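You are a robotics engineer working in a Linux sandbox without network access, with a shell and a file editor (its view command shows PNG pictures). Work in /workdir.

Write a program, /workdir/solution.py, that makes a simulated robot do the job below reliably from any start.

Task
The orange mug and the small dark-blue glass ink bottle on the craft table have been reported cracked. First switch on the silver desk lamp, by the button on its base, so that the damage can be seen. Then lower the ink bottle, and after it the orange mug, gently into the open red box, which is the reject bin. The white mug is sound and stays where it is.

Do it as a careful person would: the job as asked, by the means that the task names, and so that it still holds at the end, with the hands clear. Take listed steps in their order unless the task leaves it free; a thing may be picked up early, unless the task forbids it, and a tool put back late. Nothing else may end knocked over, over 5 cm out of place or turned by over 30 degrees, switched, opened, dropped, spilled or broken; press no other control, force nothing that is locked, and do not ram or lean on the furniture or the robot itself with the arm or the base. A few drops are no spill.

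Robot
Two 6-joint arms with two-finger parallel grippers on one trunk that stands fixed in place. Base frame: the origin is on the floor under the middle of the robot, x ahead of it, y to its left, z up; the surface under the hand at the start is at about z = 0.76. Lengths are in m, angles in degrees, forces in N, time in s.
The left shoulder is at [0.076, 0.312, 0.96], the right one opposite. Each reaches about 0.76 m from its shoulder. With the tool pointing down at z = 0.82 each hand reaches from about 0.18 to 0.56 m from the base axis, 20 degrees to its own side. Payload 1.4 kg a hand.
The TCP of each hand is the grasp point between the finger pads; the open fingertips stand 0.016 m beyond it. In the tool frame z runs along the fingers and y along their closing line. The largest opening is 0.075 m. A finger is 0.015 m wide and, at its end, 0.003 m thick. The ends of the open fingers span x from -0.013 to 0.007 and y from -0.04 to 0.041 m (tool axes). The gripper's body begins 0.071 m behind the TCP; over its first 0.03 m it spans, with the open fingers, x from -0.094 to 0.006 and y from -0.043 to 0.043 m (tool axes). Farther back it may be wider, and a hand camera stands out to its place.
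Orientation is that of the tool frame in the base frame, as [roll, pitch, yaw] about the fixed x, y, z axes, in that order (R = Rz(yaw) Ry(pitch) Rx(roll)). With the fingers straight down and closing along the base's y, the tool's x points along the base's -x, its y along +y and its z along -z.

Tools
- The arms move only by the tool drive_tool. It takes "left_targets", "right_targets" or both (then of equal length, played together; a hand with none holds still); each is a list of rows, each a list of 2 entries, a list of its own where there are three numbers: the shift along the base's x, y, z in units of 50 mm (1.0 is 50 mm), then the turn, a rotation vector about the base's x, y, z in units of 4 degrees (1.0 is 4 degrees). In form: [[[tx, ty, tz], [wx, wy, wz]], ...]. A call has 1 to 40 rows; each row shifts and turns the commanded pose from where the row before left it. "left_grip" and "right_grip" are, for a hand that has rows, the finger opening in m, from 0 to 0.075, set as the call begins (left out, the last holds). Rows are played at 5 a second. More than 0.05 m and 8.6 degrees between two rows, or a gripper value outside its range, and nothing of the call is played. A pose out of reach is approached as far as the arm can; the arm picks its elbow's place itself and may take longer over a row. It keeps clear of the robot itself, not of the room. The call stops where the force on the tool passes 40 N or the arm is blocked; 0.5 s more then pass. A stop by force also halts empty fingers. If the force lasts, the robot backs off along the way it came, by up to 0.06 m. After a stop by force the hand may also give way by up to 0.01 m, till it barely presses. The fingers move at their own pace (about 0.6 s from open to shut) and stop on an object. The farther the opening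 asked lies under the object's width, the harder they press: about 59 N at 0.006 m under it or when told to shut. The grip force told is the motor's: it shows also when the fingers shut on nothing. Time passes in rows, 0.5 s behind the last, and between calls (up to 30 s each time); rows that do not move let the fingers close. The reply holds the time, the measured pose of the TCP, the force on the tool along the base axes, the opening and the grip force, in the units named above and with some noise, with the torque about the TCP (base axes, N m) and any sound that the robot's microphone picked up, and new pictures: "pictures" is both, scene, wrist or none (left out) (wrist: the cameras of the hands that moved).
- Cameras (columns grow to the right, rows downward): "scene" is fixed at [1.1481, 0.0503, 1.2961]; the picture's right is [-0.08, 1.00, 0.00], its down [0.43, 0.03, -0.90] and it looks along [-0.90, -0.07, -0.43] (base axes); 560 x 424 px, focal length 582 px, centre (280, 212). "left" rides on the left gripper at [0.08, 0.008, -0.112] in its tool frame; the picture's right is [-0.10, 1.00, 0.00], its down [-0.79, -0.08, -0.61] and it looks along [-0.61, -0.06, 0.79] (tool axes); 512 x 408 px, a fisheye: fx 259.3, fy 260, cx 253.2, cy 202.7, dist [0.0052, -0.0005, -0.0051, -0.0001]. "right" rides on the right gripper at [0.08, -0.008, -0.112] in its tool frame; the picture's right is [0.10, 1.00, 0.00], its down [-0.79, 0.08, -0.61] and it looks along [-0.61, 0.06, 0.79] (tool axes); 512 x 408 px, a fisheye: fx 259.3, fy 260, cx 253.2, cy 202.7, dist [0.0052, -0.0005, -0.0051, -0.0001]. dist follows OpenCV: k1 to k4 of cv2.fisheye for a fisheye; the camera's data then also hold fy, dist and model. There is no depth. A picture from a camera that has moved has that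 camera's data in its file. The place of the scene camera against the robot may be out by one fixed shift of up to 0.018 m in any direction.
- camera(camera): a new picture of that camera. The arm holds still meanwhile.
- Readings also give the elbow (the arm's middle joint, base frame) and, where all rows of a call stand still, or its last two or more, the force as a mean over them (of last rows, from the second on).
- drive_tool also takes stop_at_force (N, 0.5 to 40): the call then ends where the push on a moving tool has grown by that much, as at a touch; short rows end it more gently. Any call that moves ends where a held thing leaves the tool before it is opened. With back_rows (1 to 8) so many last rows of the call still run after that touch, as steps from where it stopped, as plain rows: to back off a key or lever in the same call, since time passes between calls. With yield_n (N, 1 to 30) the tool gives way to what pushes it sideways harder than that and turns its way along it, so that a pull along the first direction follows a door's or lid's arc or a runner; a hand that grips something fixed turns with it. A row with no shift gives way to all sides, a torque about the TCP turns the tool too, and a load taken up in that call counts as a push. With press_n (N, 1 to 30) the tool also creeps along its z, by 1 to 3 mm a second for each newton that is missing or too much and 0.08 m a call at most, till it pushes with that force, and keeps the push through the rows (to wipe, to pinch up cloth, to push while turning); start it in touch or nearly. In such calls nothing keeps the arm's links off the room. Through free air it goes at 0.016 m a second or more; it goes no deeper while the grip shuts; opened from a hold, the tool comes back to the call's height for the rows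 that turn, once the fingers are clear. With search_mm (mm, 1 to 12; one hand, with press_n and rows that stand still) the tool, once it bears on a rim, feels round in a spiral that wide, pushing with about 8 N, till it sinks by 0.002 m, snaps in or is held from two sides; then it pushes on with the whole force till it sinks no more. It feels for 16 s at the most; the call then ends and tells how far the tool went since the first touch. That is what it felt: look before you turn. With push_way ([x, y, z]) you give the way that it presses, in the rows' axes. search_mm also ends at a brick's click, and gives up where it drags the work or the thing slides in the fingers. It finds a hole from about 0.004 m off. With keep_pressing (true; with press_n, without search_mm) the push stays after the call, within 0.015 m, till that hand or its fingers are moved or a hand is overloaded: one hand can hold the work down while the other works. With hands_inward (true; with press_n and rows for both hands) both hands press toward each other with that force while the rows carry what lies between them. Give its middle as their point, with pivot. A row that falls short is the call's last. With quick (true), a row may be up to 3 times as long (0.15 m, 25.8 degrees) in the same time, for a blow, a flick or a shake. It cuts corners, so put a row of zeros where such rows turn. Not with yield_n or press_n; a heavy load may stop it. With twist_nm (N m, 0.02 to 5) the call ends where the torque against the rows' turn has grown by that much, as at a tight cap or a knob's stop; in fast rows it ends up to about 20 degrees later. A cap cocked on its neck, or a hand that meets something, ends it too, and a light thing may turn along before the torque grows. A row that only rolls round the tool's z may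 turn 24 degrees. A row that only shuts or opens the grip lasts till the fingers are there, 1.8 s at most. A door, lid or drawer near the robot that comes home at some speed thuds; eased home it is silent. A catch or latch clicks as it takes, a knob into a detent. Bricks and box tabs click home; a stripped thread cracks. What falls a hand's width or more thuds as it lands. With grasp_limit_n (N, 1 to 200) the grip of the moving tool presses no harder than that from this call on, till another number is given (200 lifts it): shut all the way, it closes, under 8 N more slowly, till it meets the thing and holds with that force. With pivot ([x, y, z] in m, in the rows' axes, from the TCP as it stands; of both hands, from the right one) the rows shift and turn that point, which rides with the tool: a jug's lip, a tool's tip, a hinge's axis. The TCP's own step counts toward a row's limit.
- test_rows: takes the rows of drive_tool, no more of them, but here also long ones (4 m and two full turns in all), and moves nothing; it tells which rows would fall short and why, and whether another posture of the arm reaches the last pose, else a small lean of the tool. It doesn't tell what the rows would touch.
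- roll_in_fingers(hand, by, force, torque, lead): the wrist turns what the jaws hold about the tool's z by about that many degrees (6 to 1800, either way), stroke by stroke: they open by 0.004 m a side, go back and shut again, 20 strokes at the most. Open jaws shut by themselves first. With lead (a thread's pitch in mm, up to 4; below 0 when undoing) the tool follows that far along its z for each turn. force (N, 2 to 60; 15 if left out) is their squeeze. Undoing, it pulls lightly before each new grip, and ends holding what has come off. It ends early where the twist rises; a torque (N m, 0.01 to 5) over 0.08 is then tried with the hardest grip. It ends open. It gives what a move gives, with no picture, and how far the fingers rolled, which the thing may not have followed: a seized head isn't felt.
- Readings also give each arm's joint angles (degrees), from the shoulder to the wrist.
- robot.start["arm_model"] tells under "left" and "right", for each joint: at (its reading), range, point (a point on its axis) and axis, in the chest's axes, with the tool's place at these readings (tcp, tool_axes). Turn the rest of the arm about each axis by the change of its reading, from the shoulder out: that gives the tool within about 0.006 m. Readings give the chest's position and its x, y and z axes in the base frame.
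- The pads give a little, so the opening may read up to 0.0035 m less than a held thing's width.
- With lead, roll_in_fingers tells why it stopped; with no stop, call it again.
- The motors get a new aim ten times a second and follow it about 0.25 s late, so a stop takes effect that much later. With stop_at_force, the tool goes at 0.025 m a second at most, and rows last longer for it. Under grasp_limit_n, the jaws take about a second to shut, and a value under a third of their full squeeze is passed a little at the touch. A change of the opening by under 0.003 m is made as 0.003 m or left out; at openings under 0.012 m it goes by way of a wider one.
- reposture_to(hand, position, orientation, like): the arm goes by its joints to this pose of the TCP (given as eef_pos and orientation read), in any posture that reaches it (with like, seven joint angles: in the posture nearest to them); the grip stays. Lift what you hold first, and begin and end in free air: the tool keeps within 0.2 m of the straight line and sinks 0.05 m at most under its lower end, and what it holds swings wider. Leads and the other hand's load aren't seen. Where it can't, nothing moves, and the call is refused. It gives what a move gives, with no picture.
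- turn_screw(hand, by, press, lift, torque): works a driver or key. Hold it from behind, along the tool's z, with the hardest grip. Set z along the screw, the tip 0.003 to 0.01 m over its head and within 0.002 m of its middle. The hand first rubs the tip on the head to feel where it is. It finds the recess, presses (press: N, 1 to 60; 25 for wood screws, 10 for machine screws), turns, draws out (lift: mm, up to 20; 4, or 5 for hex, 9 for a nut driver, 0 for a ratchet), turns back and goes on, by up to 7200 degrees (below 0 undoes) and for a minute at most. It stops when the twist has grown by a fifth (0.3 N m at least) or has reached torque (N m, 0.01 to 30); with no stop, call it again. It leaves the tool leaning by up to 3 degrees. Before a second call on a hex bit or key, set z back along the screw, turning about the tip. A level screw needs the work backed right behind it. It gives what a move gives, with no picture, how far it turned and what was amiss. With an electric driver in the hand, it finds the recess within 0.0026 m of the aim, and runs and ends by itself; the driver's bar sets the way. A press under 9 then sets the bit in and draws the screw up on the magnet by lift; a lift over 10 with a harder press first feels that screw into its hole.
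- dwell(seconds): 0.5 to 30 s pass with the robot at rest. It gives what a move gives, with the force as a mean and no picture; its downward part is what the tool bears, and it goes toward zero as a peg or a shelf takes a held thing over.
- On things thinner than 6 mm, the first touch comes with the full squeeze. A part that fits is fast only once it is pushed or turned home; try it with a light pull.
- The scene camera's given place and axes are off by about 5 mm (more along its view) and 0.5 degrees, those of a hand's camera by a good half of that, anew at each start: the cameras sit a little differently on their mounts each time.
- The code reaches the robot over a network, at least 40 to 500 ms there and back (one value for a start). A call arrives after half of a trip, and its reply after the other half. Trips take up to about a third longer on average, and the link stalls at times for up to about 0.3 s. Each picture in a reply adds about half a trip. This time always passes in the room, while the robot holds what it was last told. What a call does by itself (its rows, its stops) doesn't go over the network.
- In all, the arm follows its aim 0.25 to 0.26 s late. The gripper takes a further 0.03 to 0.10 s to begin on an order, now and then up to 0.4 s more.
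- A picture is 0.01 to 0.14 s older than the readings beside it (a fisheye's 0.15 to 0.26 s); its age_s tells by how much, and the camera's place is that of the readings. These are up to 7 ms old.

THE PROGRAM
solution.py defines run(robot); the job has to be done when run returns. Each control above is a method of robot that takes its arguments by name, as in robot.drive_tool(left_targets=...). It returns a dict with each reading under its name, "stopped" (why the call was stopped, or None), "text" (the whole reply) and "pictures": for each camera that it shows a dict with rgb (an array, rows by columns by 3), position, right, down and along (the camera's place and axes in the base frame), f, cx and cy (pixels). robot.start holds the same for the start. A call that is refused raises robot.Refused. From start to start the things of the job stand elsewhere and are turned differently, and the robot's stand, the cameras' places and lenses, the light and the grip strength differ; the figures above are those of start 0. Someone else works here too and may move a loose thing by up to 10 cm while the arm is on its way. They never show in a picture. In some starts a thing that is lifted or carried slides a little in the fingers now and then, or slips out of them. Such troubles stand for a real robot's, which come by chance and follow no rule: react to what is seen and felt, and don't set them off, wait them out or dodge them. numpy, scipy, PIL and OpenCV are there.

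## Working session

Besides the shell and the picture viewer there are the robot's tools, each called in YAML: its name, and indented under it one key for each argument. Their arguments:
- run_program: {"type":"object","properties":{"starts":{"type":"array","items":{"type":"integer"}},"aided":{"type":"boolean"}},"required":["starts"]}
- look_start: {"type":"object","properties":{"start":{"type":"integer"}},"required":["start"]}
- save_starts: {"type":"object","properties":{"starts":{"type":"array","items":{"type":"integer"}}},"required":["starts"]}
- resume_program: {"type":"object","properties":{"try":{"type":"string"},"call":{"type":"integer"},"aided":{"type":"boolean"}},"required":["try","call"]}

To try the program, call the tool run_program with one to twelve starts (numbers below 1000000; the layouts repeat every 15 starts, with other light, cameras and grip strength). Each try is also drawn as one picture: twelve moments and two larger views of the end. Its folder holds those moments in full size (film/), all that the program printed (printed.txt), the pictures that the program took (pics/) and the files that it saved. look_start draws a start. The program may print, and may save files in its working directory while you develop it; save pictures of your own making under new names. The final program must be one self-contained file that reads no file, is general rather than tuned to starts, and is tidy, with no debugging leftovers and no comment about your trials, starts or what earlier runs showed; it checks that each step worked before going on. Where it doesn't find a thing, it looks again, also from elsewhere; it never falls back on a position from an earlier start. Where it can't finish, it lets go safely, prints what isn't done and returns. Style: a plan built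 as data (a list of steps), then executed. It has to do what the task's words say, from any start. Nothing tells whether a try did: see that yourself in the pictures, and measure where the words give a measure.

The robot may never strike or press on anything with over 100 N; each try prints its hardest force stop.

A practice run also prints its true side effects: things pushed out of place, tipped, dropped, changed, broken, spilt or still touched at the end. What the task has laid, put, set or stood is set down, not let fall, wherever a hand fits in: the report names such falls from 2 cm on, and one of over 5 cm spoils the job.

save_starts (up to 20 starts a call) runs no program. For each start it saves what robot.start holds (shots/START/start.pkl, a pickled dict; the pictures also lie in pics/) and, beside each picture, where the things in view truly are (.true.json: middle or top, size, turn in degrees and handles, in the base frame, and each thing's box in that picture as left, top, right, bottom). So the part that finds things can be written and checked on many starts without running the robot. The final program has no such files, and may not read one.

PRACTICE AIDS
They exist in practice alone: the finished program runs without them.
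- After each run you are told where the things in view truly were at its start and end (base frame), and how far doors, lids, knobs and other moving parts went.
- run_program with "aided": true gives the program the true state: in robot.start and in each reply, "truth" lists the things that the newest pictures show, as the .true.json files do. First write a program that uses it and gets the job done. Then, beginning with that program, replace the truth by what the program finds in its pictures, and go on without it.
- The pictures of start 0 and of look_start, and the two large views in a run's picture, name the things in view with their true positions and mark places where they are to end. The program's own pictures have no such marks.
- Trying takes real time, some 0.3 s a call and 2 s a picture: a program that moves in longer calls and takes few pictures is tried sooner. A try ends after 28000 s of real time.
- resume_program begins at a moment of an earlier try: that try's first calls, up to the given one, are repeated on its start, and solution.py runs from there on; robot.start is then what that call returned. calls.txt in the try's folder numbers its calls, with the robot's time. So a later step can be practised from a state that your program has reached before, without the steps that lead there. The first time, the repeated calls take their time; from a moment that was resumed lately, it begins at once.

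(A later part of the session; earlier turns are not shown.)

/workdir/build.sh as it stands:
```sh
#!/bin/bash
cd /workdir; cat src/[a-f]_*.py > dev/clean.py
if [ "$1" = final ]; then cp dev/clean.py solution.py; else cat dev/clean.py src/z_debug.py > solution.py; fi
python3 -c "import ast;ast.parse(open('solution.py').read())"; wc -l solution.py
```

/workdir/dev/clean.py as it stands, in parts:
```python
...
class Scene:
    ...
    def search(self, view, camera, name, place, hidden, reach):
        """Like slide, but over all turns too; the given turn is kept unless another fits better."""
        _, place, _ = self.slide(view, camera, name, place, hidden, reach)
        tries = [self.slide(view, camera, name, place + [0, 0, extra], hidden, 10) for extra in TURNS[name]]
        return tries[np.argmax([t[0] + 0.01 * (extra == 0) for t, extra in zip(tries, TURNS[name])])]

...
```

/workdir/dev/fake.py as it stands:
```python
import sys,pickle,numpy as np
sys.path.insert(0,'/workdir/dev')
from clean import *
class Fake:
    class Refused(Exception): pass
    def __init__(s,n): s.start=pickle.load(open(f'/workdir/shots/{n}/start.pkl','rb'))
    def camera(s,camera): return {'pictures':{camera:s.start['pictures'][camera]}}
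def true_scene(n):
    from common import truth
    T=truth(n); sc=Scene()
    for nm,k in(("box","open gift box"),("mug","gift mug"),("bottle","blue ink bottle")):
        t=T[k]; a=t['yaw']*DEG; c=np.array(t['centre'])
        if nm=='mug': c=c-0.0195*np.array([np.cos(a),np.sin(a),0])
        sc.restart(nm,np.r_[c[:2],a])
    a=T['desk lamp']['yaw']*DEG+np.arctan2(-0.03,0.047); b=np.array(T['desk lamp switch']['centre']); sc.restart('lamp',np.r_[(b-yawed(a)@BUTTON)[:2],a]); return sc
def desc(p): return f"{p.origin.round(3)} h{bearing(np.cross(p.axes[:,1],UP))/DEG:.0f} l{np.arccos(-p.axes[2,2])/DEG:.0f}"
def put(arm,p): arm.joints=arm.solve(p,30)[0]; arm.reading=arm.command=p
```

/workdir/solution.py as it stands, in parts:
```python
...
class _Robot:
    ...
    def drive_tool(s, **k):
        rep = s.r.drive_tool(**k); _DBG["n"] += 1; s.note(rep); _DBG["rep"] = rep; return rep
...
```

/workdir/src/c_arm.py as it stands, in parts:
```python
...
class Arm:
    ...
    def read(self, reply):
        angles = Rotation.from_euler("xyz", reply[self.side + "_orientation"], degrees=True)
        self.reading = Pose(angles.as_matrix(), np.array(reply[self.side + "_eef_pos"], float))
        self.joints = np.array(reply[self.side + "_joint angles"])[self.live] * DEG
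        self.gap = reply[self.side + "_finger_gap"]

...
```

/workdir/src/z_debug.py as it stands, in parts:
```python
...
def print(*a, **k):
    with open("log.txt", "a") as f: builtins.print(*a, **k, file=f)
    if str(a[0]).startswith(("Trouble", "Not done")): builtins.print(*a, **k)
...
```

```bash
cd /workdir; grep glow runs/014*/log.txt | awk '{print $1,$3,$4,$5}' | sed 's/runs.014_//; s/.log.txt//' | paste - - ; for s in 203 208; do echo == $s; sed -n '/Done: take the left/,$p' runs/014_start$s/log.txt | cut -c1-200 | sed 's/sag \[[^]]*\]//' | head -52; done
```

```text
start200: -0.006 False 0	start200: 0.102 True 1
start201: 0.002 False 0	start201: 0.171 False 1
start202: -0.004 False 0	start202: 0.219 False 1
start203: 0.001 False 0	start203: 0.174 False 1
start204: 0.002 False 0	start204: 0.182 False 1
start205: -0.004 False 0	start205: 0.188 True 1
start206: 0.006 False 0	start206: 0.163 True 1
start207: -0.003 False 0	start207: 0.267 False 1
start208: 0.0 False 0	start208: 0.191 False 1
start209: -0.003 False 0	start209: 0.087 True 1
start210: 0.004 False 0	start210: 0.206 False 1
start211: 0.005 False 0	start211: 0.165 False 1
== 203
Done: take the left hand clear
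      plan [0.375 0.055 0.793] heading 82 lean 10 room 20 0.0s
#27 t=50.0 r move<travel<home_in at [0.347 0.025 0.898] off [-1.5  0.4  0.2] gap 0.075 F [-2.6, -3.0, 0.0] q3 72   
#28   LOOK r err [-1.4  0.5 -1.5] [ 5. -9. -0.] bottle[375.  61.  -2.] box[ 388. -114.   28.] mug[495.  82.   0.] 0.1s
      plan [0.374 0.055 0.793] heading 82 lean 10 room 19 0.0s
#29 t=53.7 r move<settle<home_in at [0.375 0.059 0.855] off [0.8 3.5 1.5] gap 0.075 F [-0.7, 0.3, 0.9] q3 60   
#30   LOOK r err [-1.6  0.6 -1.4] [ 5. -9. -2.] bottle[375.  60.  -2.] box[ 388. -114.   28.] mug[495.  82.   4.] 0.1s
      plan [0.374 0.055 0.793] heading 82 lean 10 room 19 0.0s
#31 t=56.5 r move<descend<take at [0.374 0.056 0.822] off [-1.3 -0.6 -1. ] gap 0.075 F [0.6, -0.3, 1.6] q3 66   
#32 t=58.6 r move<descend<take at [0.373 0.054 0.793] off [-1.3 -1.3  0.3] gap 0.075 F [-1.1, -0.6, 0.7] q3 69   
#33   LOOK r err [-2.1  0.8 -1.3] [ 5. -8. -2.] bottle[376.  60.  -2.] box[ 388. -114.   28.] mug[495.  82.   4.] 0.2s
#34 t=62.6 r grip<_g<take at [0.372 0.055 0.79 ]  gap 0.0508 F [-2.3, -2.3, 1.0] q3 69   
#35 t=66.0 r move<rise<take at [0.371 0.053 0.884] off [ -1.5  -1.8 -16.5] gap 0.027 F [-6.8, -8.0, -3.7] q3 54   stopped in row 11 (right hand): the held thing left the tool; the 
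Trouble (lower the ink bottle into the red box): the bottle slipped out of the fingers
#36 t=68.2 r move<rise<recover at [0.372 0.053 0.909] off [ 1.3 -0.3 -1.4] gap 0.0 F [-3.9, -4.7, -0.4] q3 47   
#37 t=73.1 r move<travel<lookout at [ 0.233 -0.191  1.055] off [ 3.4 -0.6  5.1] gap 0.0 F [0.9, 2.4, 1.1] q3 100   
#38   LOOK r err [-1.1  0.6 -1.3] [ 2. -5.  6.] bottle[370.  59.  -1.] box[ 388. -114.   28.] mug[494.  82.   4.] 0.1s
      plan [0.37  0.053 0.793] heading 82 lean 10 room 23 0.0s
#39 t=78.8 r move<travel<home_in at [0.344 0.027 0.904] off [0.5 3.7 5.4] gap 0.075 F [-3.4, -3.3, -1.3] q3 74   
#40   LOOK r err [-1.5  0.6 -1.2] [ 5. -9. -1.] bottle[371.  58.  -2.] box[ 389. -114.   28.] mug[494.  83.   4.] 0.1s
      plan [0.37  0.053 0.793] heading 82 lean 10 room 22 0.0s
#41 t=82.4 r move<settle<home_in at [0.37  0.054 0.856] off [0.7 0.8 3.3] gap 0.075 F [-3.4, -4.8, -0.1] q3 64   
#42   LOOK r err [-1.7  0.7 -1.2] [ 5. -8. -2.] bottle[371.  58.  -1.] box[ 389. -113.   28.] mug[494.  83.   4.] 0.2s
      plan [0.37  0.053 0.793] heading 82 lean 10 room 22 0.0s
#43 t=85.5 r move<descend<take at [0.37  0.056 0.826] off [0.3 2.  1.9] gap 0.075 F [-0.2, -0.3, 2.6] q3 68   
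#44 t=87.8 r move<descend<take at [0.37  0.053 0.792] off [ 0.2  0.2 -0.7] gap 0.075 F [-2.9, -3.0, 0.9] q3 71   
#45   LOOK r err [-2.2  0.7 -1. ] [ 4. -7. -2.] bottle[371.  58.  -1.] box[ 388. -113.   28.] mug[494.  82.   4.] 0.2s
#46 t=92.0 r grip<_g<take at [0.37  0.054 0.792]  gap 0.0499 F [-3.0, -2.9, 1.0] q3 71   
#47 t=96.0 r move<rise<take at [0.37  0.053 0.897] off [ 0.9 -1.1 -5.3] gap 0.0499 F [-0.1, 0.4, -2.3] q3 54  foot 104.4 
#48   LOOK r err [-1.9  0.7 -1.2] [ 3. -7. -3.] HELD bottle [370.  57. 863.] tilt 1/ in tool [ 2.  0. 33.] box[ 389. -113.   28.] mug[494.  82.   4.] 0.1s
      plan [ 0.341 -0.122  0.796] heading 28 lean 11 room 14 0.3s
#49 t=102.2 r move<travel<home_in at [ 0.315 -0.14   0.917] off [-1.2 -2.   0.7] gap 0.0499 F [2.6, 0.9, -0.8] q3 110  foot 124.4 
#50   LOOK r err [-1.6  0.6 -1.1] [ 4. -4.  3.] HELD bottle [ 319. -136.  891.] tilt 0/ in tool [ 2.  0. 33.] box[ 389. -113.   28.] 0.2s
      plan [ 0.341 -0.123  0.796] heading 28 lean 11 room 14 0.3s
#51 t=105.7 r move<settle<home_in at [ 0.342 -0.121  0.893] off [0.2 1.  1.6] gap 0.0499 F [-3.2, -1.3, -1.6] q3 108  foot 100.6 
#52   LOOK r err [-1.5  0.7 -1.1] [ 4. -5.  3.] HELD bottle [ 346. -120.  861.] tilt 0/ in tool [ 2.  0. 33.] box[ 389. -113.   28.] 0.1s
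      plan [ 0.342 -0.122  0.796] heading 28 lean 11 room 14 0.3s
#53 t=108.8 r move<descend<lower_into_box at [ 0.342 -0.123  0.866] off [-0.3 -0.4 -0.6] gap 0.0499 F [-0.7, 0.5, 0.8] q3 112  foot 73.8 
#54 t=110.9 r move<descend<lower_into_box at [ 0.341 -0.122  0.841] off [-0.8  0.6  0.5] gap 0.0499 F [0.4, -1.8, 1.1] q3 115  foot 48.6 
#55 t=113.0 r move<descend<lower_into_box at [ 0.341 -0.122  0.814] off [-0.9  0.4  0.1] gap 0.0499 F [-1.4, -1.3, 0.7] q3 117  foot 22.0 
#56   LOOK r err [-1.2  0.8 -1.1] [ 6. -6.  3.] box[ 389. -113.   28.] 0.2s
#57 t=116.3 r move<set_down<lower_into_box at [ 0.342 -0.123  0.799] off [-0.3 -0.1  1.9] gap 0.0499 F [-0.1, 0.4, 3.0] q3 119  foot 5.9 
#58 t=118.2 r push<set_down<lower_into_box at [ 0.341 -0.123  0.798]  gap 0.0499 F [-1.9, -1.3, 4.2] q3 119  foot 5.8 
#59 t=119.8 r push<set_down<lower_into_box at [ 0.341 -0.122  0.799]  gap 0.0499 F [-1.6, -1.4, -0.2] q3 119  foot 6.4 
#60 t=122.2 r grip<_g<set_down at [ 0.341 -0.122  0.799]  gap 0.0619 F [-1.5, -1.5, -2.1] q3 119   
#61 t=126.0 r move<rise<set_down at [ 0.343 -0.122  0.912] off [1.4 0.9 1.5] gap 0.0619 F [2.1, -1.0, -2.0] q3 104   
#62 t=128.2 r move<travel<inspect_box at [ 0.346 -0.137  0.982] off [0.9 1.  1.6] gap 0.0748 F [-0.5, -0.5, -1.6] q3 96   
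#63   LOOK r err [-1.2  0.9 -1.1] [ 2. -4.  4.] bottle[ 346. -121.  -60.] box[ 388. -113.   28.] mug[494.  83.   4.] 0.2s
Done: lower the ink bottle into the red box
      plan [0.51  0.058 0.834] heading 40 lean 28 room 16 0.0s
#64 t=132.1 r move<travel<home_in at [0.479 0.037 0.926] off [0.6 3.8 1.6] gap 0.0389 F [-5.0, -4.1, -1.5] q3 59   
#65   LOOK r err [-1.1  1.1 -1.1] [ 3. -4. -4.] mug[494.  83.   4.] 0.1s
== 208
Done: take the left hand clear
      plan [0.369 0.01  0.793] heading -4 lean 10 room 13 0.0s
#24 t=36.1 r move<travel<home_in at [ 0.34  -0.017  0.899] off [-0.5  1.5  1.2] gap 0.075 F [-3.0, -4.0, -0.4] q3 88   
#25   LOOK r err [-3.7  0.7  0.1] [ 8. -7. -3.] bottle[374.  10.  -5.] box[ 415. -164.  -18.] mug[470.   1.   8.] 0.1s
      plan [0.368 0.01  0.793] heading -4 lean 10 room 12 0.0s
#26 t=39.2 r move<settle<home_in at [0.369 0.012 0.854] off [0.7 2.  0.8] gap 0.075 F [-3.7, -3.7, -0.1] q3 82   
#27   LOOK r err [-3.7  0.6  0.2] [ 9. -8. -5.] bottle[374.  10.  -5.] box[ 416. -164.  -18.] mug[469.   2.   8.] 0.1s
      plan [0.368 0.011 0.793] heading -4 lean 10 room 12 0.0s
#28 t=41.6 r move<descend<take at [0.37  0.011 0.824] off [ 0.2 -0.6  0.6] gap 0.075 F [-0.2, -0.6, 1.2] q3 85   
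#29 t=43.6 r move<descend<take at [0.369 0.01  0.795] off [ 0.3 -0.4  1.5] gap 0.075 F [-0.2, 0.5, 2.4] q3 87   
#30   LOOK r err [-3.7  0.7  0.3] [10. -9. -4.] bottle[374.  10.  -5.] box[ 416. -164.  -18.] 0.1s
#31 t=47.4 r grip<_g<take at [0.368 0.009 0.792]  gap 0.0513 F [0.1, -0.1, 2.6] q3 88   
#32 t=50.5 r move<rise<take at [0.369 0.007 0.87 ] off [  1.   -1.3 -31.4] gap 0.026 F [-3.2, -2.7, -1.6] q3 78   stopped in row 9 (right hand): the held thing left the tool; the c
Trouble (lower the ink bottle into the red box): the bottle slipped out of the fingers
#33 t=52.5 r move<rise<recover at [0.369 0.007 0.908] off [ 0.1 -0.6 -2.2] gap 0.0 F [0.5, 0.7, -2.6] q3 71   
#34 t=56.0 r move<travel<lookout at [ 0.231 -0.19   1.053] off [1.4 0.4 3.1] gap 0.0 F [1.7, 2.3, 1.4] q3 102   
#35   LOOK r err [-3.3  0.9  0.7] [ 4. -4. -0.] bottle[373.   8.  -2.] box[ 417. -164.  -18.] mug[470.   3.   8.] 0.1s
      plan [0.368 0.009 0.793] heading -4 lean 10 room 10 0.0s
#36 t=59.7 r move<travel<home_in at [ 0.336 -0.018  0.897] off [-3.6  1.7 -1.5] gap 0.0747 F [-2.9, -3.1, -1.2] q3 91   
#37   LOOK r err [-3.6  0.8  0.9] [ 9. -7. -3.] bottle[373.   8.  -6.] box[ 418. -163.  -18.] mug[470.   4.   8.] 0.1s
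      plan [0.367 0.007 0.792] heading 6 lean 18 room 10 0.0s
#38 t=63.1 r move<settle<home_in at [0.363 0.003 0.847] off [-4.1 -4.7 -4.9] gap 0.0747 F [-2.2, -3.0, 0.2] q3 93   
#39 t=64.5 r move<settle<home_in at [0.367 0.009 0.853] off [0.  1.9 0.3] gap 0.0747 F [-0.1, -0.5, -1.2] q3 92   
#40   LOOK r err [-3.7  0.6  0.9] [ 8. -8. -5.] bottle[373.   8.  -5.] box[ 418. -163.  -18.] mug[469.   4.   8.] 0.2s
      plan [0.367 0.007 0.792] heading 6 lean 18 room 10 0.0s
#41 t=66.8 r move<descend<take at [0.365 0.008 0.82 ] off [-1.6 -0.1 -1.2] gap 0.0747 F [-0.1, 0.5, 1.7] q3 95   
#42 t=68.7 r move<descend<take at [0.368 0.007 0.792] off [ 1.1 -0.7  0.1] gap 0.0747 F [-0.2, 0.3, 0.9] q3 97   
#43   LOOK r err [-3.6  0.4  0.9] [ 9. -7. -5.] bottle[374.   8.  -5.] box[ 418. -163.  -18.] 0.2s
#44 t=72.1 r grip<_g<take at [0.367 0.006 0.79 ]  gap 0.0513 F [-2.6, -1.8, 0.7] q3 98   
#45 t=76.2 r move<rise<take at [0.368 0.006 0.892] off [ 0.2  0.6 -8. ] gap 0.0159 F [-1.0, 0.0, 1.2] q3 86   stopped in row 11 (right hand): the held thing left the tool; the comm
Trouble (lower the ink bottle into the red box): the bottle slipped out of the fingers
#46 t=77.9 r move<rise<recover at [0.367 0.005 0.909] off [-0.6 -0.8 -1.1] gap 0.0 F [0.0, 0.7, -2.0] q3 82   
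#47 t=81.2 r move<travel<lookout at [ 0.231 -0.19   1.051] off [0.7 0.1 1. ] gap 0.0 F [-0.3, 1.0, -1.1] q3 101   
#48   LOOK r err [-3.4  1.   1.2] [ 6. -3.  1.] box[ 418. -163.  -18.] mug[469.   5.   8.] 0.1s
#49 t=84.0 r move<travel<lookout at [ 0.33  -0.08   1.029] off [-0.2  0.2 -0.9] gap 0.0 F [-2.1, -2.4, -1.7] q3 93   
#50   LOOK r err [-3.5  1.   1.2] [ 7. -5. -2.] box[ 418. -163.  -17.] mug[469.   5.   8.] 0.1s
#51 t=86.5 r move<travel<lookout at [ 0.26  -0.069  1.051] off [-0.2  0.6  0.7] gap 0.0 F [-2.2, -2.5, -2.8] q3 85   
#52   LOOK r err [-3.8  0.5  1. ] [ 8. -7.  0.] box[ 418. -163.  -17.] mug[469.   5.   8.] 0.1s
#53 t=89.7 r move<travel<lookout at [ 0.381 -0.241  1.03 ] off [ 0.7 -1.4  0.2] gap 0.0 F [-3.0, 0.6, -1.0] q3 100   
#54   LOOK r err [-2.8  1.4  1. ] [2. 1. 1.] box[ 418. -163.  -17.] mug[469.   5.   8.] 0.1s
#55 t=93.4 r move<travel<lookout at [ 0.331 -0.26   1.038] off [ 0.7 -0.1 -2.2] gap 0.0 F [-1.3, -1.0, -2.3] q3 99   
#56   LOOK r err [-2.5  1.4  1.3] [4. 2. 1.] box[ 418. -163.  -17.] mug[469.   5.   8.] 0.1s
#57 t=96.4 r move<travel<lookout at [ 0.419 -0.119  1.042] off [-1.   1.5  1.6] gap 0.0 F [-3.9, -2.3, -3.2] q3 72   
#58   LOOK r err [-3.   1.2  1.6] [ 6. -2. -1.] box[ 419. -163.  -17.] mug[469.   6.   8.] 0.1s
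Trouble (lower the ink bottle into the red box): cannot find the bottle
#59 t=99.6 r move<travel<lookout at [ 0.229 -0.191  1.05 ] off [-1.  -0.6 -0.1] gap 0.0 F [1.4, -0.1, 1.8] q3 103   
#60   LOOK r err [-3.1  1.1  1.2] [ 7. -6.  1.] box[ 418. -163.  -17.] mug[470.   5.   8.] 0.1s
#61 t=102.5 r move<travel<lookout at [ 0.331 -0.081  1.031] off [ 1.  -1.2  0.5] gap 0.0 F [-1.7, -2.7, -2.0] q3 92   
#62   LOOK r err [-3.3  1.   1.2] [ 7. -6. -1.] box[ 418. -163.  -17.] mug[470.   5.   8.] 0.1s
#63 t=105.0 r move<travel<lookout at [ 0.261 -0.07   1.05 ] off [ 1.1  0.5 -0.4] gap 0.0 F [-2.0, -1.7, -3.6] q3 85   
#64   LOOK r err [-3.6  0.5  1.1] [ 8. -7.  1.] box[ 418. -163.  -17.] mug[470.   5.   8.] 0.1s
#65 t=108.2 r move<travel<lookout at [ 0.381 -0.24   1.032] off [1.3 0.4 2.1] gap 0.0 F [-1.7, 0.4, -0.7] q3 100   
```

View /workdir/runs/014_start208/film.png

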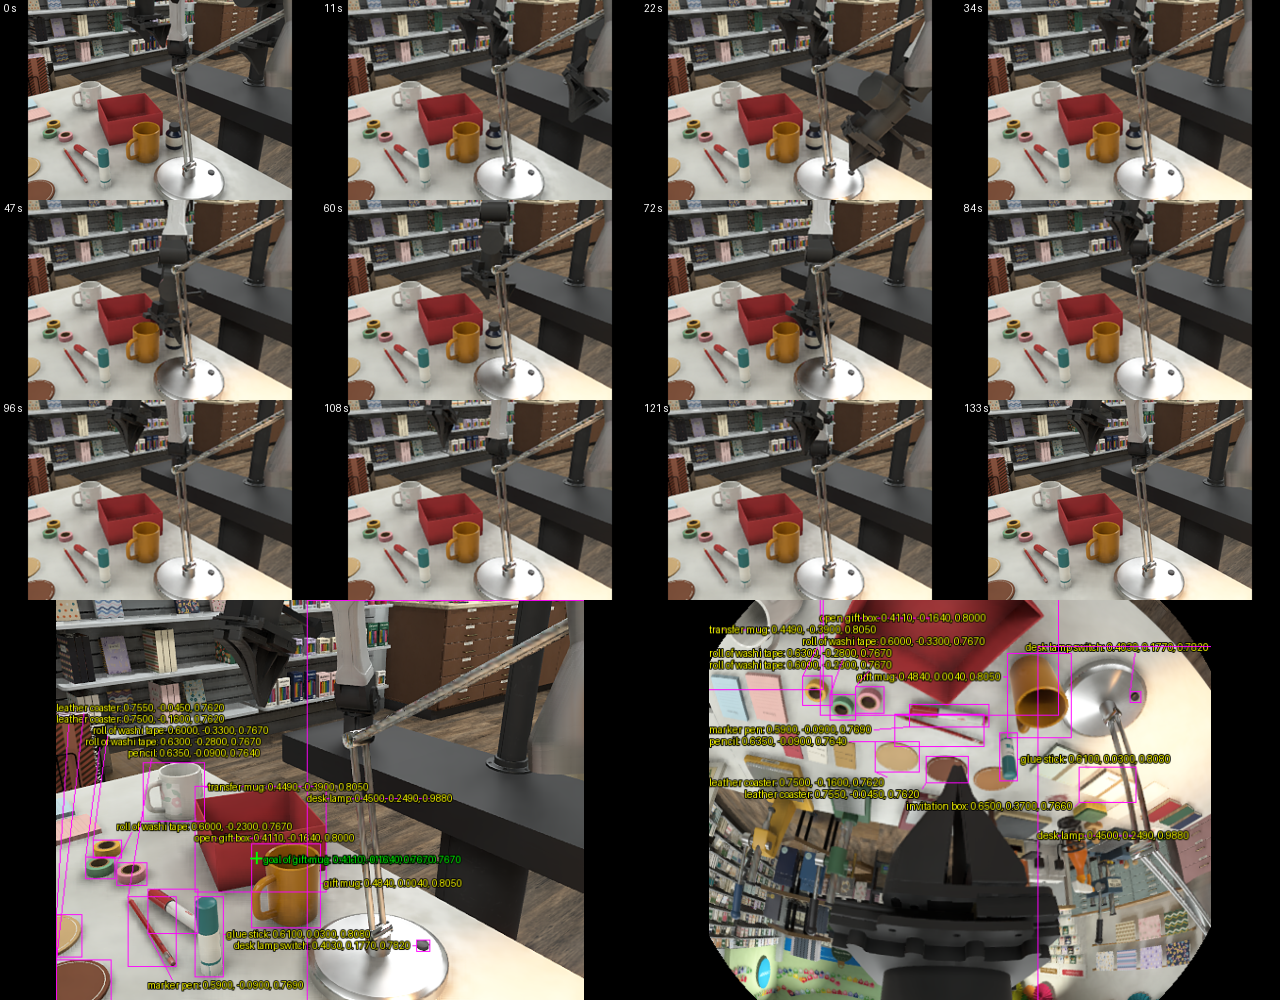

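```bash
cd /workdir; python3 - <<'EOF'
import glob,re,os
for run in sorted(glob.glob('runs/01[1-4]*')):
    f=run+'/log.txt' if os.path.exists(run+'/log.txt') else run+'/printed.txt'
    L=open(f).read().split('\n'); plan=''
    for i,l in enumerate(L):
        if 'plan [' in l: plan=re.search('heading.*room -?\d+',l).group(0)
        if re.search(r'grip<(_g<)?take',l):
            g=float(re.search(r'gap ([\d.]+)',l).group(1))
            if g<0.03: continue
            nx=[x for x in L[i+1:i+4] if 'rise<take' in x]
            hold=[re.search(r'tilt.*?in tool \[.*?\]',x).group(0) for x in L[i+1:i+40] if 'HELD bottle' in x]
            print(run[5:],g,re.search(r'at \[.*?\]',l).group(0),plan,[re.search(r'gap [\d.]+',x).group(0)+' '+re.search(r'off \[.*?\]',x).group(0)+(' SLIP' if 'left the' in x else '') for x in nx][:1], hold[:1],hold[2:3])
EOF
```

```text
011_start0 0.0512 at [0.422 0.053 0.789] heading -4 lean 14 room 20 ['gap 0.0512 off [-0.8 -0.4 -6.4]'] ['tilt 1/1.0 in tool [ 3. -0. 29.]'] ['tilt 1/2.0 in tool [ 3.  0. 29.]']
011_start1 0.0512 at [ 0.372 -0.     0.793] heading 36 lean 14 room 20 ['gap 0.0512 off [-2.1 -3.2 -7.7]'] ['tilt 1/1.0 in tool [ 3. -0. 34.]'] ['tilt 0/0.0 in tool [ 3. -0. 33.]']
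011_start2 0.0498 at [ 0.315 -0.043  0.792] heading 16 lean 14 room 21 ['gap 0.0498 off [-1.  -2.4 -3.9]'] ['tilt 2/1.0 in tool [ 1. -0. 32.]'] ['tilt 1/1.0 in tool [ 1.  0. 33.]']
011_start4 0.051 at [0.421 0.054 0.791] heading 36 lean 14 room 20 ['gap 0.051 off [-0.2 -2.  -6.1]'] ['tilt 1/1.0 in tool [ 4.  0. 32.]'] ['tilt 1/1.0 in tool [ 4. -0. 32.]']
012_start10 0.0509 at [0.372 0.053 0.791] heading 36 lean 14 room 20 ['gap 0.0509 off [-1.1 -3.2 -5.9]'] ['tilt 2/1.0 in tool [ 1.  0. 31.]'] ['tilt 0/1.0 in tool [ 2.  0. 31.]']
012_start11 0.0515 at [ 0.367 -0.045  0.79 ] heading 0 lean 14 room 20 ['gap 0.0515 off [-2.1 -1.4 -4. ]'] ['tilt 1/1.0 in tool [ 1. -0. 31.]'] ['tilt 0/0.0 in tool [ 1. -0. 31.]']
012_start12 0.0498 at [0.421 0.052 0.79 ] heading 16 lean 34 room 20 ['gap 0.0498 off [-3.6 -3.5 -9.9]'] ['tilt 5/2.0 in tool [12. -0. 28.]'] ['tilt 4/5.0 in tool [16. -0. 33.]']
012_start13 0.0511 at [0.367 0.01  0.792] heading -4 lean 10 room 12 ['gap 0.0511 off [-0.8 -2.1 -6.4]'] ['tilt 2/1.0 in tool [-1. -0. 32.]'] ['tilt 0/1.0 in tool [-1. -0. 33.]']
012_start14 0.0504 at [ 0.374 -0.055  0.792] heading 80 lean 10 room 19 ['gap 0.0504 off [-1.7 -1.9 -4.7]'] ['tilt 2/1.0 in tool [-2. -0. 33.]'] ['tilt 1/2.0 in tool [-2. -0. 33.]']
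012_start18 0.0507 at [0.37  0.057 0.792] heading 52 lean 10 room 28 ['gap 0.0507 off [-1.2 -2.  -5.7]'] ['tilt 2/1.0 in tool [-2. -0. 32.]'] ['tilt 1/1.0 in tool [-2. -0. 32.]']
012_start20 0.0512 at [ 0.32  -0.04   0.789] heading 86 lean 10 room 19 ['gap 0.0512 off [-1.2 -2.  -3.8]'] ['tilt 3/1.0 in tool [-2. -0. 31.]'] ['tilt 0/2.0 in tool [-2. -0. 31.]']
012_start23 0.0502 at [0.373 0.053 0.792] heading 82 lean 10 room 19 ['gap 0.0502 off [ -1.3  -2.6 -15.4]'] ['tilt 2/2.0 in tool [-1. -0. 34.]'] ['tilt 0/1.0 in tool [-1. -0. 34.]']
012_start5 0.051 at [ 0.321 -0.042  0.79 ] heading 86 lean 10 room 20 ['gap 0.051 off [-0.4 -2.  -4.5]'] ['tilt 2/1.0 in tool [-2.  0. 32.]'] ['tilt 1/2.0 in tool [-2.  0. 32.]']
012_start6 0.0512 at [ 0.423 -0.05   0.79 ] heading 34 lean 14 room 21 ['gap 0.0512 off [-2.4 -2.7 -7.3]'] ['tilt 2/1.0 in tool [ 1. -0. 30.]'] ['tilt 1/1.0 in tool [ 1. -0. 30.]']
012_start7 0.0511 at [0.47  0.003 0.792] heading 34 lean 14 room 21 ['gap 0.0511 off [-3.2 -0.3 -1.6]'] ['tilt 1/1.0 in tool [ 2. -0. 33.]'] ['tilt 1/1.0 in tool [ 2. -0. 32.]']
012_start9 0.051 at [0.368 0.003 0.789] heading 36 lean 14 room 20 ['gap 0.0269 off [  0.6  -1.  -32.3] SLIP'] [] []
013_start101 0.0514 at [ 0.365 -0.045  0.789] heading 0 lean 14 room 20 ['gap 0.0514 off [-2.6 -0.8 -4.8]'] ['tilt 1/1.0 in tool [-0. -0. 30.]'] ['tilt 0/0.0 in tool [-0. -0. 30.]']
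013_start102 0.0499 at [0.419 0.051 0.789] heading 16 lean 34 room 20 ['gap 0.0499 off [ -2.3  -3.7 -10.6]'] ['tilt 4/2.0 in tool [10. -0. 28.]'] ['tilt 1/2.0 in tool [11. -0. 27.]']
013_start103 0.0513 at [0.368 0.009 0.794] heading -4 lean 10 room 12 ['gap 0.0513 off [-1.  -1.4 -5.5]'] ['tilt 1/1.0 in tool [ 1. -0. 34.]'] ['tilt 0/1.0 in tool [ 1. -0. 34.]']
013_start104 0.0505 at [ 0.373 -0.054  0.792] heading 80 lean 10 room 18 ['gap 0.0505 off [-2.  -1.9 -4.3]'] ['tilt 2/1.0 in tool [-0.  0. 33.]'] ['tilt 0/1.0 in tool [-0.  0. 33.]']
013_start105 0.0515 at [0.419 0.054 0.791] heading -4 lean 14 room 21 ['gap 0.0515 off [-1.2 -2.5 -7.7]'] ['tilt 2/2.0 in tool [ 3. -0. 31.]'] ['tilt 1/1.0 in tool [ 3.  0. 31.]']
013_start106 0.0512 at [ 0.372 -0.002  0.79 ] heading 36 lean 14 room 20 ['gap 0.0512 off [-1.8 -1.4 -6. ]'] ['tilt 2/1.0 in tool [ 1.  0. 31.]'] ['tilt 0/1.0 in tool [ 1. -0. 31.]']
013_start107 0.0499 at [ 0.316 -0.043  0.79 ] heading 16 lean 14 room 21 ['gap 0.0499 off [-0.9 -2.2 -5. ]'] ['tilt 1/1.0 in tool [ 1. -0. 31.]'] ['tilt 0/1.0 in tool [ 4.  0. 41.]']
013_start108 0.0508 at [0.367 0.054 0.789] heading 52 lean 10 room 28 ['gap 0.0508 off [-0.8 -2.2 -5.9]'] ['tilt 1/1.0 in tool [-5. -0. 30.]'] ['tilt 1/0.0 in tool [-5. -0. 30.]']
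013_start109 0.0513 at [0.421 0.052 0.79 ] heading 36 lean 14 room 20 ['gap 0.0513 off [-1.5  0.3 -8.9]'] ['tilt 2/1.0 in tool [ 1. -0. 31.]'] ['tilt 1/1.0 in tool [ 1. -0. 30.]']
013_start110 0.0515 at [ 0.321 -0.04   0.79 ] heading 86 lean 10 room 19 ['gap 0.0515 off [-1.5 -2.4 -4.2]'] ['tilt 2/1.0 in tool [-1.  0. 32.]'] ['tilt 0/2.0 in tool [-0.  0. 32.]']
013_start111 0.0514 at [ 0.418 -0.053  0.793] heading 34 lean 14 room 20 ['gap 0.0514 off [-2.4 -2.6 -5.6]'] ['tilt 1/1.0 in tool [ 0. -0. 33.]'] ['tilt 0/1.0 in tool [ 0. -0. 33.]']
013_start9 0.0514 at [0.37  0.004 0.789] heading 36 lean 14 room 20 ['gap 0.0514 off [-2.4 -3.  -6. ]'] ['tilt 2/1.0 in tool [ 0.  0. 30.]'] ['tilt 1/1.0 in tool [ 1.  0. 30.]']
014_start200 0.0514 at [ 0.322 -0.04   0.791] heading 86 lean 10 room 20 ['gap 0.0514 off [ 0.  -1.7 -3.1]'] ['tilt 2/ in tool [-0.  0. 32.]'] ['tilt 0/ in tool [-0.  0. 32.]']
014_start201 0.0515 at [ 0.419 -0.054  0.79 ] heading 34 lean 14 room 21 ['gap 0.0515 off [-2.5 -2.3 -6.2]'] ['tilt 1/ in tool [-1.  0. 30.]'] ['tilt 1/ in tool [-1.  0. 30.]']
014_start202 0.0515 at [0.47  0.003 0.791] heading 34 lean 14 room 21 ['gap 0.0515 off [-1.5 -0.9 -1.9]'] ['tilt 1/ in tool [ 1.  0. 31.]'] ['tilt 0/ in tool [ 1. -0. 31.]']
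014_start203 0.0508 at [0.372 0.055 0.79 ] heading 82 lean 10 room 19 ['gap 0.027 off [ -1.5  -1.8 -16.5] SLIP'] ['tilt 1/ in tool [ 2.  0. 33.]'] ['tilt 0/ in tool [ 2.  0. 33.]']
014_start203 0.0499 at [0.37  0.054 0.792] heading 82 lean 10 room 22 ['gap 0.0499 off [ 0.9 -1.1 -5.3]'] ['tilt 1/ in tool [ 2.  0. 33.]'] ['tilt 0/ in tool [ 2.  0. 33.]']
014_start204 0.0512 at [0.37  0.007 0.791] heading 36 lean 14 room 21 ['gap 0.0512 off [-0.7 -2.1 -7.4]'] ['tilt 1/ in tool [ 1. -0. 32.]'] ['tilt 0/ in tool [ 1.  0. 32.]']
014_start205 0.0513 at [0.37  0.051 0.79 ] heading 36 lean 14 room 20 ['gap 0.0513 off [-0.8 -2.8 -5.3]'] ['tilt 2/ in tool [-2.  0. 31.]'] ['tilt 0/ in tool [-2.  0. 30.]']
014_start206 0.0515 at [ 0.366 -0.044  0.792] heading 0 lean 14 room 20 ['gap 0.0515 off [-1.5 -1.9 -4.4]'] ['tilt 1/ in tool [ 2. -0. 33.]'] ['tilt 0/ in tool [ 2. -0. 33.]']
014_start207 0.0514 at [0.419 0.052 0.788] heading 6 lean 30 room 21 ['gap 0.0514 off [ -2.6  -4.7 -10.6]'] ['tilt 5/ in tool [ 9.  0. 30.]'] ['tilt 1/ in tool [ 9. -0. 27.]']
014_start208 0.0513 at [0.368 0.009 0.792] heading -4 lean 10 room 12 ['gap 0.026 off [  1.   -1.3 -31.4] SLIP'] [] []
014_start208 0.0513 at [0.367 0.006 0.79 ] heading 6 lean 18 room 10 ['gap 0.0159 off [ 0.2  0.6 -8. ] SLIP'] [] []
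014_start209 0.0506 at [ 0.373 -0.051  0.791] heading 80 lean 10 room 18 ['gap 0.0506 off [-1.8 -2.1 -5.4]'] ['tilt 2/ in tool [ 0. -0. 32.]'] ['tilt 1/ in tool [ 0. -0. 32.]']
014_start210 0.0514 at [0.424 0.052 0.789] heading -4 lean 14 room 20 ['gap 0.0514 off [-2.  -2.5 -8.9]'] ['tilt 2/ in tool [ 3. -0. 30.]'] ['tilt 0/ in tool [ 3.  0. 30.]']
014_start211 0.0512 at [0.372 0.001 0.79 ] heading 36 lean 14 room 20 ['gap 0.0512 off [-1.  -2.3 -5.8]'] ['tilt 1/ in tool [ 1.  0. 30.]'] ['tilt 1/ in tool [ 1. -0. 30.]']<stdin>:6: SyntaxWarning: invalid escape sequence '\d'
```

```bash
cd /workdir; python3 dev/replay.py 014_start208:30,43 014_start203:33,45 012_start9:31 014_start204:30 -n; grep -n "take" runs/012_start9/printed.txt | head -8 | cut -c1-200; ls runs/012_start9/*.pkl runs/014_start204/*.pkl | tr '\n' ' '
```

```text
014_start208 30 {'bottle': '?', 'box': '?'}
014_start208 43 {'bottle': '?', 'box': '?'}
014_start203 33 {'bottle': '?', 'box': '?', 'mug': '?'}
014_start203 45 {'bottle': '?', 'box': '?', 'mug': '?'}
27:Done: take the left hand clear
35:#28 t=38.7 r move<descend<take at [0.369 0.005 0.824] off [-0.7 -1.2  0.4] gap 0.075 F [0.1, -0.1, 1.6] q3 88 sag [-0.1  0.4 -0.1]  
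36:#29 t=40.7 r move<descend<take at [0.368 0.005 0.792] off [-0.6 -0.6 -1.1] gap 0.075 F [0.3, 0.2, 1.8] q3 90 sag [-0.1  0.3 -0.1]  
38:#31 t=43.9 r grip<_g<take at [0.368 0.003 0.789]  gap 0.051 F [-0.3, -1.1, 1.4] q3 91 sag [-0.1  0.3 -0.1]  
39:#32 t=46.4 r move<rise<take at [0.369 0.002 0.867] off [  0.6  -1.  -32.3] gap 0.0269 F [-0.4, -0.1, -2.2] q3 83 sag [-0.1  0.3 -0.1]  stopped in row 9 (right hand): the held thing left the tool; t
75:Not done: lower the ink bottle into the red box; lower the orange mug into the red box; take the right hand clear
runs/012_start9/look004.pkl runs/012_start9/look006.pkl runs/012_start9/look008.pkl runs/012_start9/look010.pkl runs/012_start9/look012.pkl runs/012_start9/look014.pkl runs/012_start9/look025.pkl runs/012_start9/look027.pkl runs/012_start9/look030.pkl runs/012_start9/look035.pkl runs/012_start9/look037.pkl runs/012_start9/look039.pkl runs/012_start9/look042.pkl runs/012_start9/look044.pkl runs/012_start9/look046.pkl runs/012_start9/look048.pkl runs/012_start9/look050.pkl runs/012_start9/look052.pkl runs/012_start9/look054.pkl runs/012_start9/look056.pkl runs/012_start9/look058.pkl runs/014_start204/look004.pkl runs/014_start204/look006.pkl runs/014_start204/look008.pkl runs/014_start204/look010.pkl runs/014_start204/look012.pkl runs/014_start204/look014.pkl runs/014_start204/look025.pkl runs/014_start204/look027.pkl runs/014_start204/look030.pkl runs/014_start204/look033.pkl runs/014_start204/look035.pkl runs/014_start204/look038.pkl runs/014_start204/look042.pkl runs/014_start204/look049.pkl runs/014_start204/look051.pkl runs/014_start204/look053.pkl runs/014_start204/look058.pkl runs/014_start204/look063.pkl runs/014_start204/look065.pkl runs/014_start204/look068.pkl runs/014_start204/look072.pkl runs/014_start204/look079.pkl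 runs/014_start204/look081.pkl Traceback (most recent call last):
  File "/workdir/dev/replay.py", line 43, in <module>
    path = glob.glob(f'/workdir/runs/{r}/look{int(k):03d}.pkl')[0]
           ~~~~~~~~~~~~~~~~~~~~~~~~~~~~~~~~~~~~~~~~~~~~~~~~~~~~^^^
IndexError: list index out of range
```

```bash
cd /workdir; cat > dev/exp_slip.py <<'EOF'
import numpy as np
def run(robot):
    def show(r, tag):
        t=[x for x in (r.get("truth") or []) if x["name"]=="blue ink bottle"]
        print(tag, r["clock"], r["right_eef_pos"], r["right_finger_gap"], r["right_grasp_force"], r["right_force"], [(x["centre"],x["tilt"]) for x in t][:1], (r["stopped"] or "")[:60], [l for l in r["text"].splitlines() if l.startswith("heard")])
    show(robot.start,"start")
    for k in range(12):
        r=robot.drive_tool(right_targets=[[[0,0,0.22],[0,0,0]]],pictures="wrist"); show(r,k)
        if r["stopped"]: print(r["text"]); break
    for k in range(3):
        r=robot.drive_tool(right_targets=[[[0,0,0],[0,0,0]]]*3,pictures="wrist"); show(r,"still")
EOF
cp dev/exp_slip.py solution.py
```

```text
(no output)
```

resume_program:
  try: "014_start208"
  call: 31
  aided: true

```text
start 208: the program ran to its end; ended at 62 s after 14 calls; force stops 0; side effects: ink bottle was dropped, not set down; picture: runs/015_start208/film.png
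truly, at the start (base frame, m): desk lamp switch middle [0.403, 0.177, 0.782], slid to -0.0 (shut 0.0, open 0.002); blue ink bottle middle [0.37, 0.01, 0.794], turned -90.0 degrees; open gift box middle [0.411, -0.164, 0.8], turned -109.0 degrees; gift mug middle [0.484, 0.004, 0.805], turned 8.0 degrees; desk lamp middle [0.45, 0.249, 0.988], turned 180.0 degrees; lid middle [0.37, 0.01, 0.823], turned -90.0 degrees; transfer mug middle [0.449, -0.39, 0.805], turned 0.0 degrees; marker pen middle [0.59, -0.09, 0.769], turned -82.0 degrees; roll of washi tape middle [0.6, -0.23, 0.767], turned -90.0 degrees; invitation box middle [0.635, 0.2, 0.766], turned -93.0 degrees; roll of washi tape middle [0.6, -0.33, 0.767], turned -90.0 degrees; glue stick middle [0.61, 0.03, 0.808], turned -90.0 degrees; roll of washi tape middle [0.63, -0.28, 0.767], turned -90.0 degrees; pencil middle [0.635, -0.09, 0.764], turned -95.0 degrees
truly, at the end (base frame, m): desk lamp switch middle [0.403, 0.177, 0.782], slid to -0.0 (shut 0.0, open 0.002); blue ink bottle middle [0.395, 0.063, 0.79], turned -37.0 degrees; open gift box middle [0.411, -0.164, 0.8], turned -109.0 degrees; gift mug middle [0.484, 0.004, 0.805], turned 8.0 degrees; lid middle [0.41, 0.088, 0.794], turned -37.0 degrees; desk lamp middle [0.45, 0.249, 0.988], turned 180.0 degrees; glue stick middle [0.61, 0.03, 0.808], turned -90.0 degrees; marker pen middle [0.59, -0.09, 0.769], turned -82.0 degrees; pencil middle [0.635, -0.09, 0.764], turned -95.0 degrees; roll of washi tape middle [0.6, -0.23, 0.767], turned -90.0 degrees; invitation box middle [0.635, 0.2, 0.766], turned -93.0 degrees; roll of washi tape middle [0.63, -0.28, 0.767], turned -90.0 degrees; transfer mug middle [0.449, -0.39, 0.805], turned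 0.0 degrees; leather coaster middle [0.75, 0.07, 0.762], turned -90.0 degrees; leather coaster middle [0.755, -0.045, 0.762], turned -90.0 degrees; roll of washi tape middle [0.6, -0.33, 0.767], turned -90.0 degrees
truly, parts that move: desk lamp switch slides from 0 (shut) to 2 (open) mm: -0 at the start, -0 to 1.1 on the way, -0 at the end
start 47.4 [0.3583, 0.0175, 0.7961] 0.0513 20.1 [0.3, -0.5, 2.0] [([0.37, 0.008, 0.794], 0)]  []
0 48.2 [0.3559, 0.0148, 0.7972] 0.0513 19.9 [0.1, -1.0, -3.5] [([0.367, 0.005, 0.794], 1)]  []
1 49.2 [0.3519, 0.0103, 0.8005] 0.0513 20.2 [1.0, 0.2, -3.8] [([0.363, 0.001, 0.797], 2)]  []
2 50.2 [0.3528, 0.0119, 0.8134] 0.051 16.6 [1.9, 1.2, -3.2] [([0.365, 0.002, 0.81], 2)]  []
3 51.1 [0.353, 0.0117, 0.8238] 0.0515 0.3 [-0.4, 2.0, -3.9] [([0.356, 0.003, 0.798], 15)]  []
4 52.0 [0.3535, 0.0112, 0.8341] 0.0484 18.3 [-1.0, -0.5, -4.2] [([0.36, 0.001, 0.806], 14)]  []
5 53.0 [0.3541, 0.0121, 0.8447] 0.0484 18.1 [0.3, -0.2, -3.3] [([0.36, 0.002, 0.817], 14)]  []
6 53.9 [0.3536, 0.0116, 0.8562] 0.0484 18.7 [1.5, 0.2, -3.0] [([0.36, 0.002, 0.828], 14)]  []
7 54.9 [0.3543, 0.012, 0.8676] 0.0484 18.4 [0.2, -0.7, -5.1] [([0.36, 0.002, 0.839], 14)]  []
8 55.8 [0.3541, 0.0125, 0.8779] 0.0484 18.7 [-2.3, -2.4, -4.0] [([0.36, 0.003, 0.85], 14)]  []
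9 56.7 [0.3554, 0.0136, 0.8901] 0.0449 0.1 [0.9, -0.4, -2.7] [([0.377, 0.029, 0.802], 41)]  []
10 58.0 [0.3559, 0.0133, 0.8951] 0.0215 0.2 [0.4, 0.0, 0.8] [([0.395, 0.063, 0.79], 81)] stopped in row 1 (right hand): the held thing left the tool; []
clock: 58.0
left_eef_pos: [0.2564, 0.3945, 0.9809]
left_orientation: [-179.4, 19.5, -164.3]
left_force: [0.0, -0.8, 0.3]
left_wrist_torque: [-0.03, -0.01, 0.0]
left_finger_gap: 0.0
left_grasp_force: 39.1
left_joint angles: [-26.9, -20.3, 0.0, 120.7, 60.5, 85.7, -10.5]
left_elbow: [-0.0042, 0.268, 1.208]
right_eef_pos: [0.3559, 0.0133, 0.8951]
right_orientation: [177.8, 9.4, 175.2]
right_force: [0.4, 0.0, 0.8]
right_wrist_torque: [0.01, 0.03, 0.04]
right_finger_gap: 0.0215
right_grasp_force: 0.2
right_joint angles: [44.4, 36.3, 0.0, 75.1, 60.8, 95.6, 48.7]
right_elbow: [0.1859, -0.1768, 1.1728]
right joints allow a turn about the tool's z of: [70.0, -170.0]
chest position: [-0.0001, -0.0, 0.9601]
chest axes: [[1.0, 0.0, 0.0], [0.0, 1.0, 0.0], [0.0, 0.0, 1.0]]
stopped in row 1 (right hand): the held thing left the tool; the commanded pose is now the measured one
still 59.4 [0.355, 0.013, 0.8957] 0.0 21.4 [-0.8, -0.7, -0.4] [([0.395, 0.063, 0.79], 81)]  []
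still 60.7 [0.3551, 0.0129, 0.8956] 0.0 22.0 [-1.6, -1.8, 0.1] [([0.395, 0.063, 0.79], 81)]  []
still 62.0 [0.3551, 0.0129, 0.8956] 0.0 21.8 [-1.1, -1.2, 0.0] [([0.395, 0.063, 0.79], 81)]  []
```

```bash
cd /workdir; ./build.sh; python3 - <<'EOF'
import glob,re,numpy as np
for run in sorted(glob.glob('runs/014*')):
    last={}; out=[]; holds=[]
    for l in open(run+'/log.txt'):
        if 'LOOK' not in l: continue
        m=re.search(r'HELD (\w+) \[.*?\] tilt (\d+).*?in tool \[(.*?)\]',l)
        if m: last.pop(m.group(1),None); holds.append(f"{m.group(1)[0]}{m.group(2)}:{','.join(str(int(float(x))) for x in m.group(3).split())}")
        for n,v in re.findall(r'(box|mug|bottle|lamp)\[(.*?)\]',l):
            v=np.array(v.split(),float)
            if n in last and np.linalg.norm(v[:2]-last[n][:2])>9: out.append((l.split()[0],n,(v-last[n]).tolist()))
            last[n]=v
    print(run[9:],out,*holds)
EOF
cat dev/t_plan.py | head -40
```

```text
1342 solution.py
start200 [('#6', 'bottle', [5.0, -10.0, -1.0]), ('#6', 'mug', [5.0, -15.0, 4.0]), ('#8', 'bottle', [10.0, -7.0, -1.0]), ('#8', 'mug', [10.0, -11.0, -4.0])] b2:0,0,32 b1:0,0,32 b0:0,0,32 m5:22,36,68 m1:22,35,68 m1:22,36,68
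start201 [] b1:-1,0,30 b0:-1,0,30 b1:-1,0,30 m3:29,35,67 m0:29,34,66 m1:29,34,67
start202 [('#8', 'mug', [2.0, -9.0, 356.0])] b1:1,0,31 b1:1,0,31 b0:1,0,31 m0:45,30,54 m3:46,29,53 m1:46,30,52
start203 [('#9', 'bottle', [3.0, -12.0, 4.0]), ('#9', 'box', [2.0, -10.0, -1.0]), ('#9', 'mug', [3.0, -12.0, 0.0])] b1:2,0,33 b0:2,0,33 b0:2,0,33 m4:32,35,64 m1:32,34,63 m1:32,35,63
start204 [('#8', 'mug', [5.0, -9.0, 0.0])] b1:1,0,32 b0:1,0,32 b0:1,0,32 m4:22,37,72 m1:23,35,71 m1:23,36,71
start205 [('#7', 'bottle', [-14.0, 5.0, -1.0])] b2:-2,0,31 b0:-2,0,30 b0:-2,0,30 m3:30,34,64 m2:31,33,63 m1:30,33,63
start206 [('#6', 'box', [-3.0, -10.0, -2.0])] b1:2,0,33 b1:2,0,33 b0:2,0,33 m6:24,36,70 m1:24,36,70 m1:24,36,70
start207 [] b5:9,0,30 b3:9,0,27 b1:9,0,27 m3:26,-36,67 m1:27,-35,65 m2:27,-36,67
start208 []
start209 [] b2:0,0,32 b0:0,0,32 b1:0,0,32 m4:22,35,69 m2:22,35,69 m0:23,35,69
start210 [] b2:3,0,30 b0:3,0,30 b0:3,0,30 m2:41,32,58 m2:42,31,58 m1:42,32,58
start211 [] b1:1,0,30 b0:1,0,30 b1:1,0,30 m5:22,37,67 m1:24,36,69 m1:24,36,69
from fake import *
import time
for n in [0,1,2,3,4,5,6,7,23,9,10,11,12,13,14]:
    f=Fake(n); j=Job(f); sc=true_scene(n); t0=time.time(); out=[]
    p,room=choose_press(sc,j.left); out.append(f"press {desc(p)} {room*1000:.0f} via {len(choose_route(sc,j.left,p.shifted(0.12*UP-0.1*yawed(j.left.outward(p.origin))[:,0])))}")
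    a=j.right; put(a,Pose(tool_axes(.2,.4),np.array([.33,-.08,1.03])))
    for nm in('bottle','mug'):
        p,room=choose_grasp(sc,a,nm); put(a,p); out.append(f"{nm} h{desc(p).split(' h')[1]} q3={a.joints[2]/DEG:.0f} {room*1000:.0f}")
        a.held,a.hold,a.gap=nm,p.inverse()@sc.pose(nm),{'bottle':.051,'mug':.011}[nm]; sc.known.discard(nm)
        p,room=choose_spot(sc,a); put(a,p); q=p@a.hold; out.append(f"-> h{desc(p).split(' h')[1]} {(sc.pose('box').inverse().point(q.origin)[:2]*1000).round(0)} {room*1000:.0f}")
        sc.restart(nm,np.r_[q.origin[:2],bearing(q.axes[:,0])]); a.held=None
    print(n,' | '.join(out),f'{time.time()-t0:.1f}s')
```

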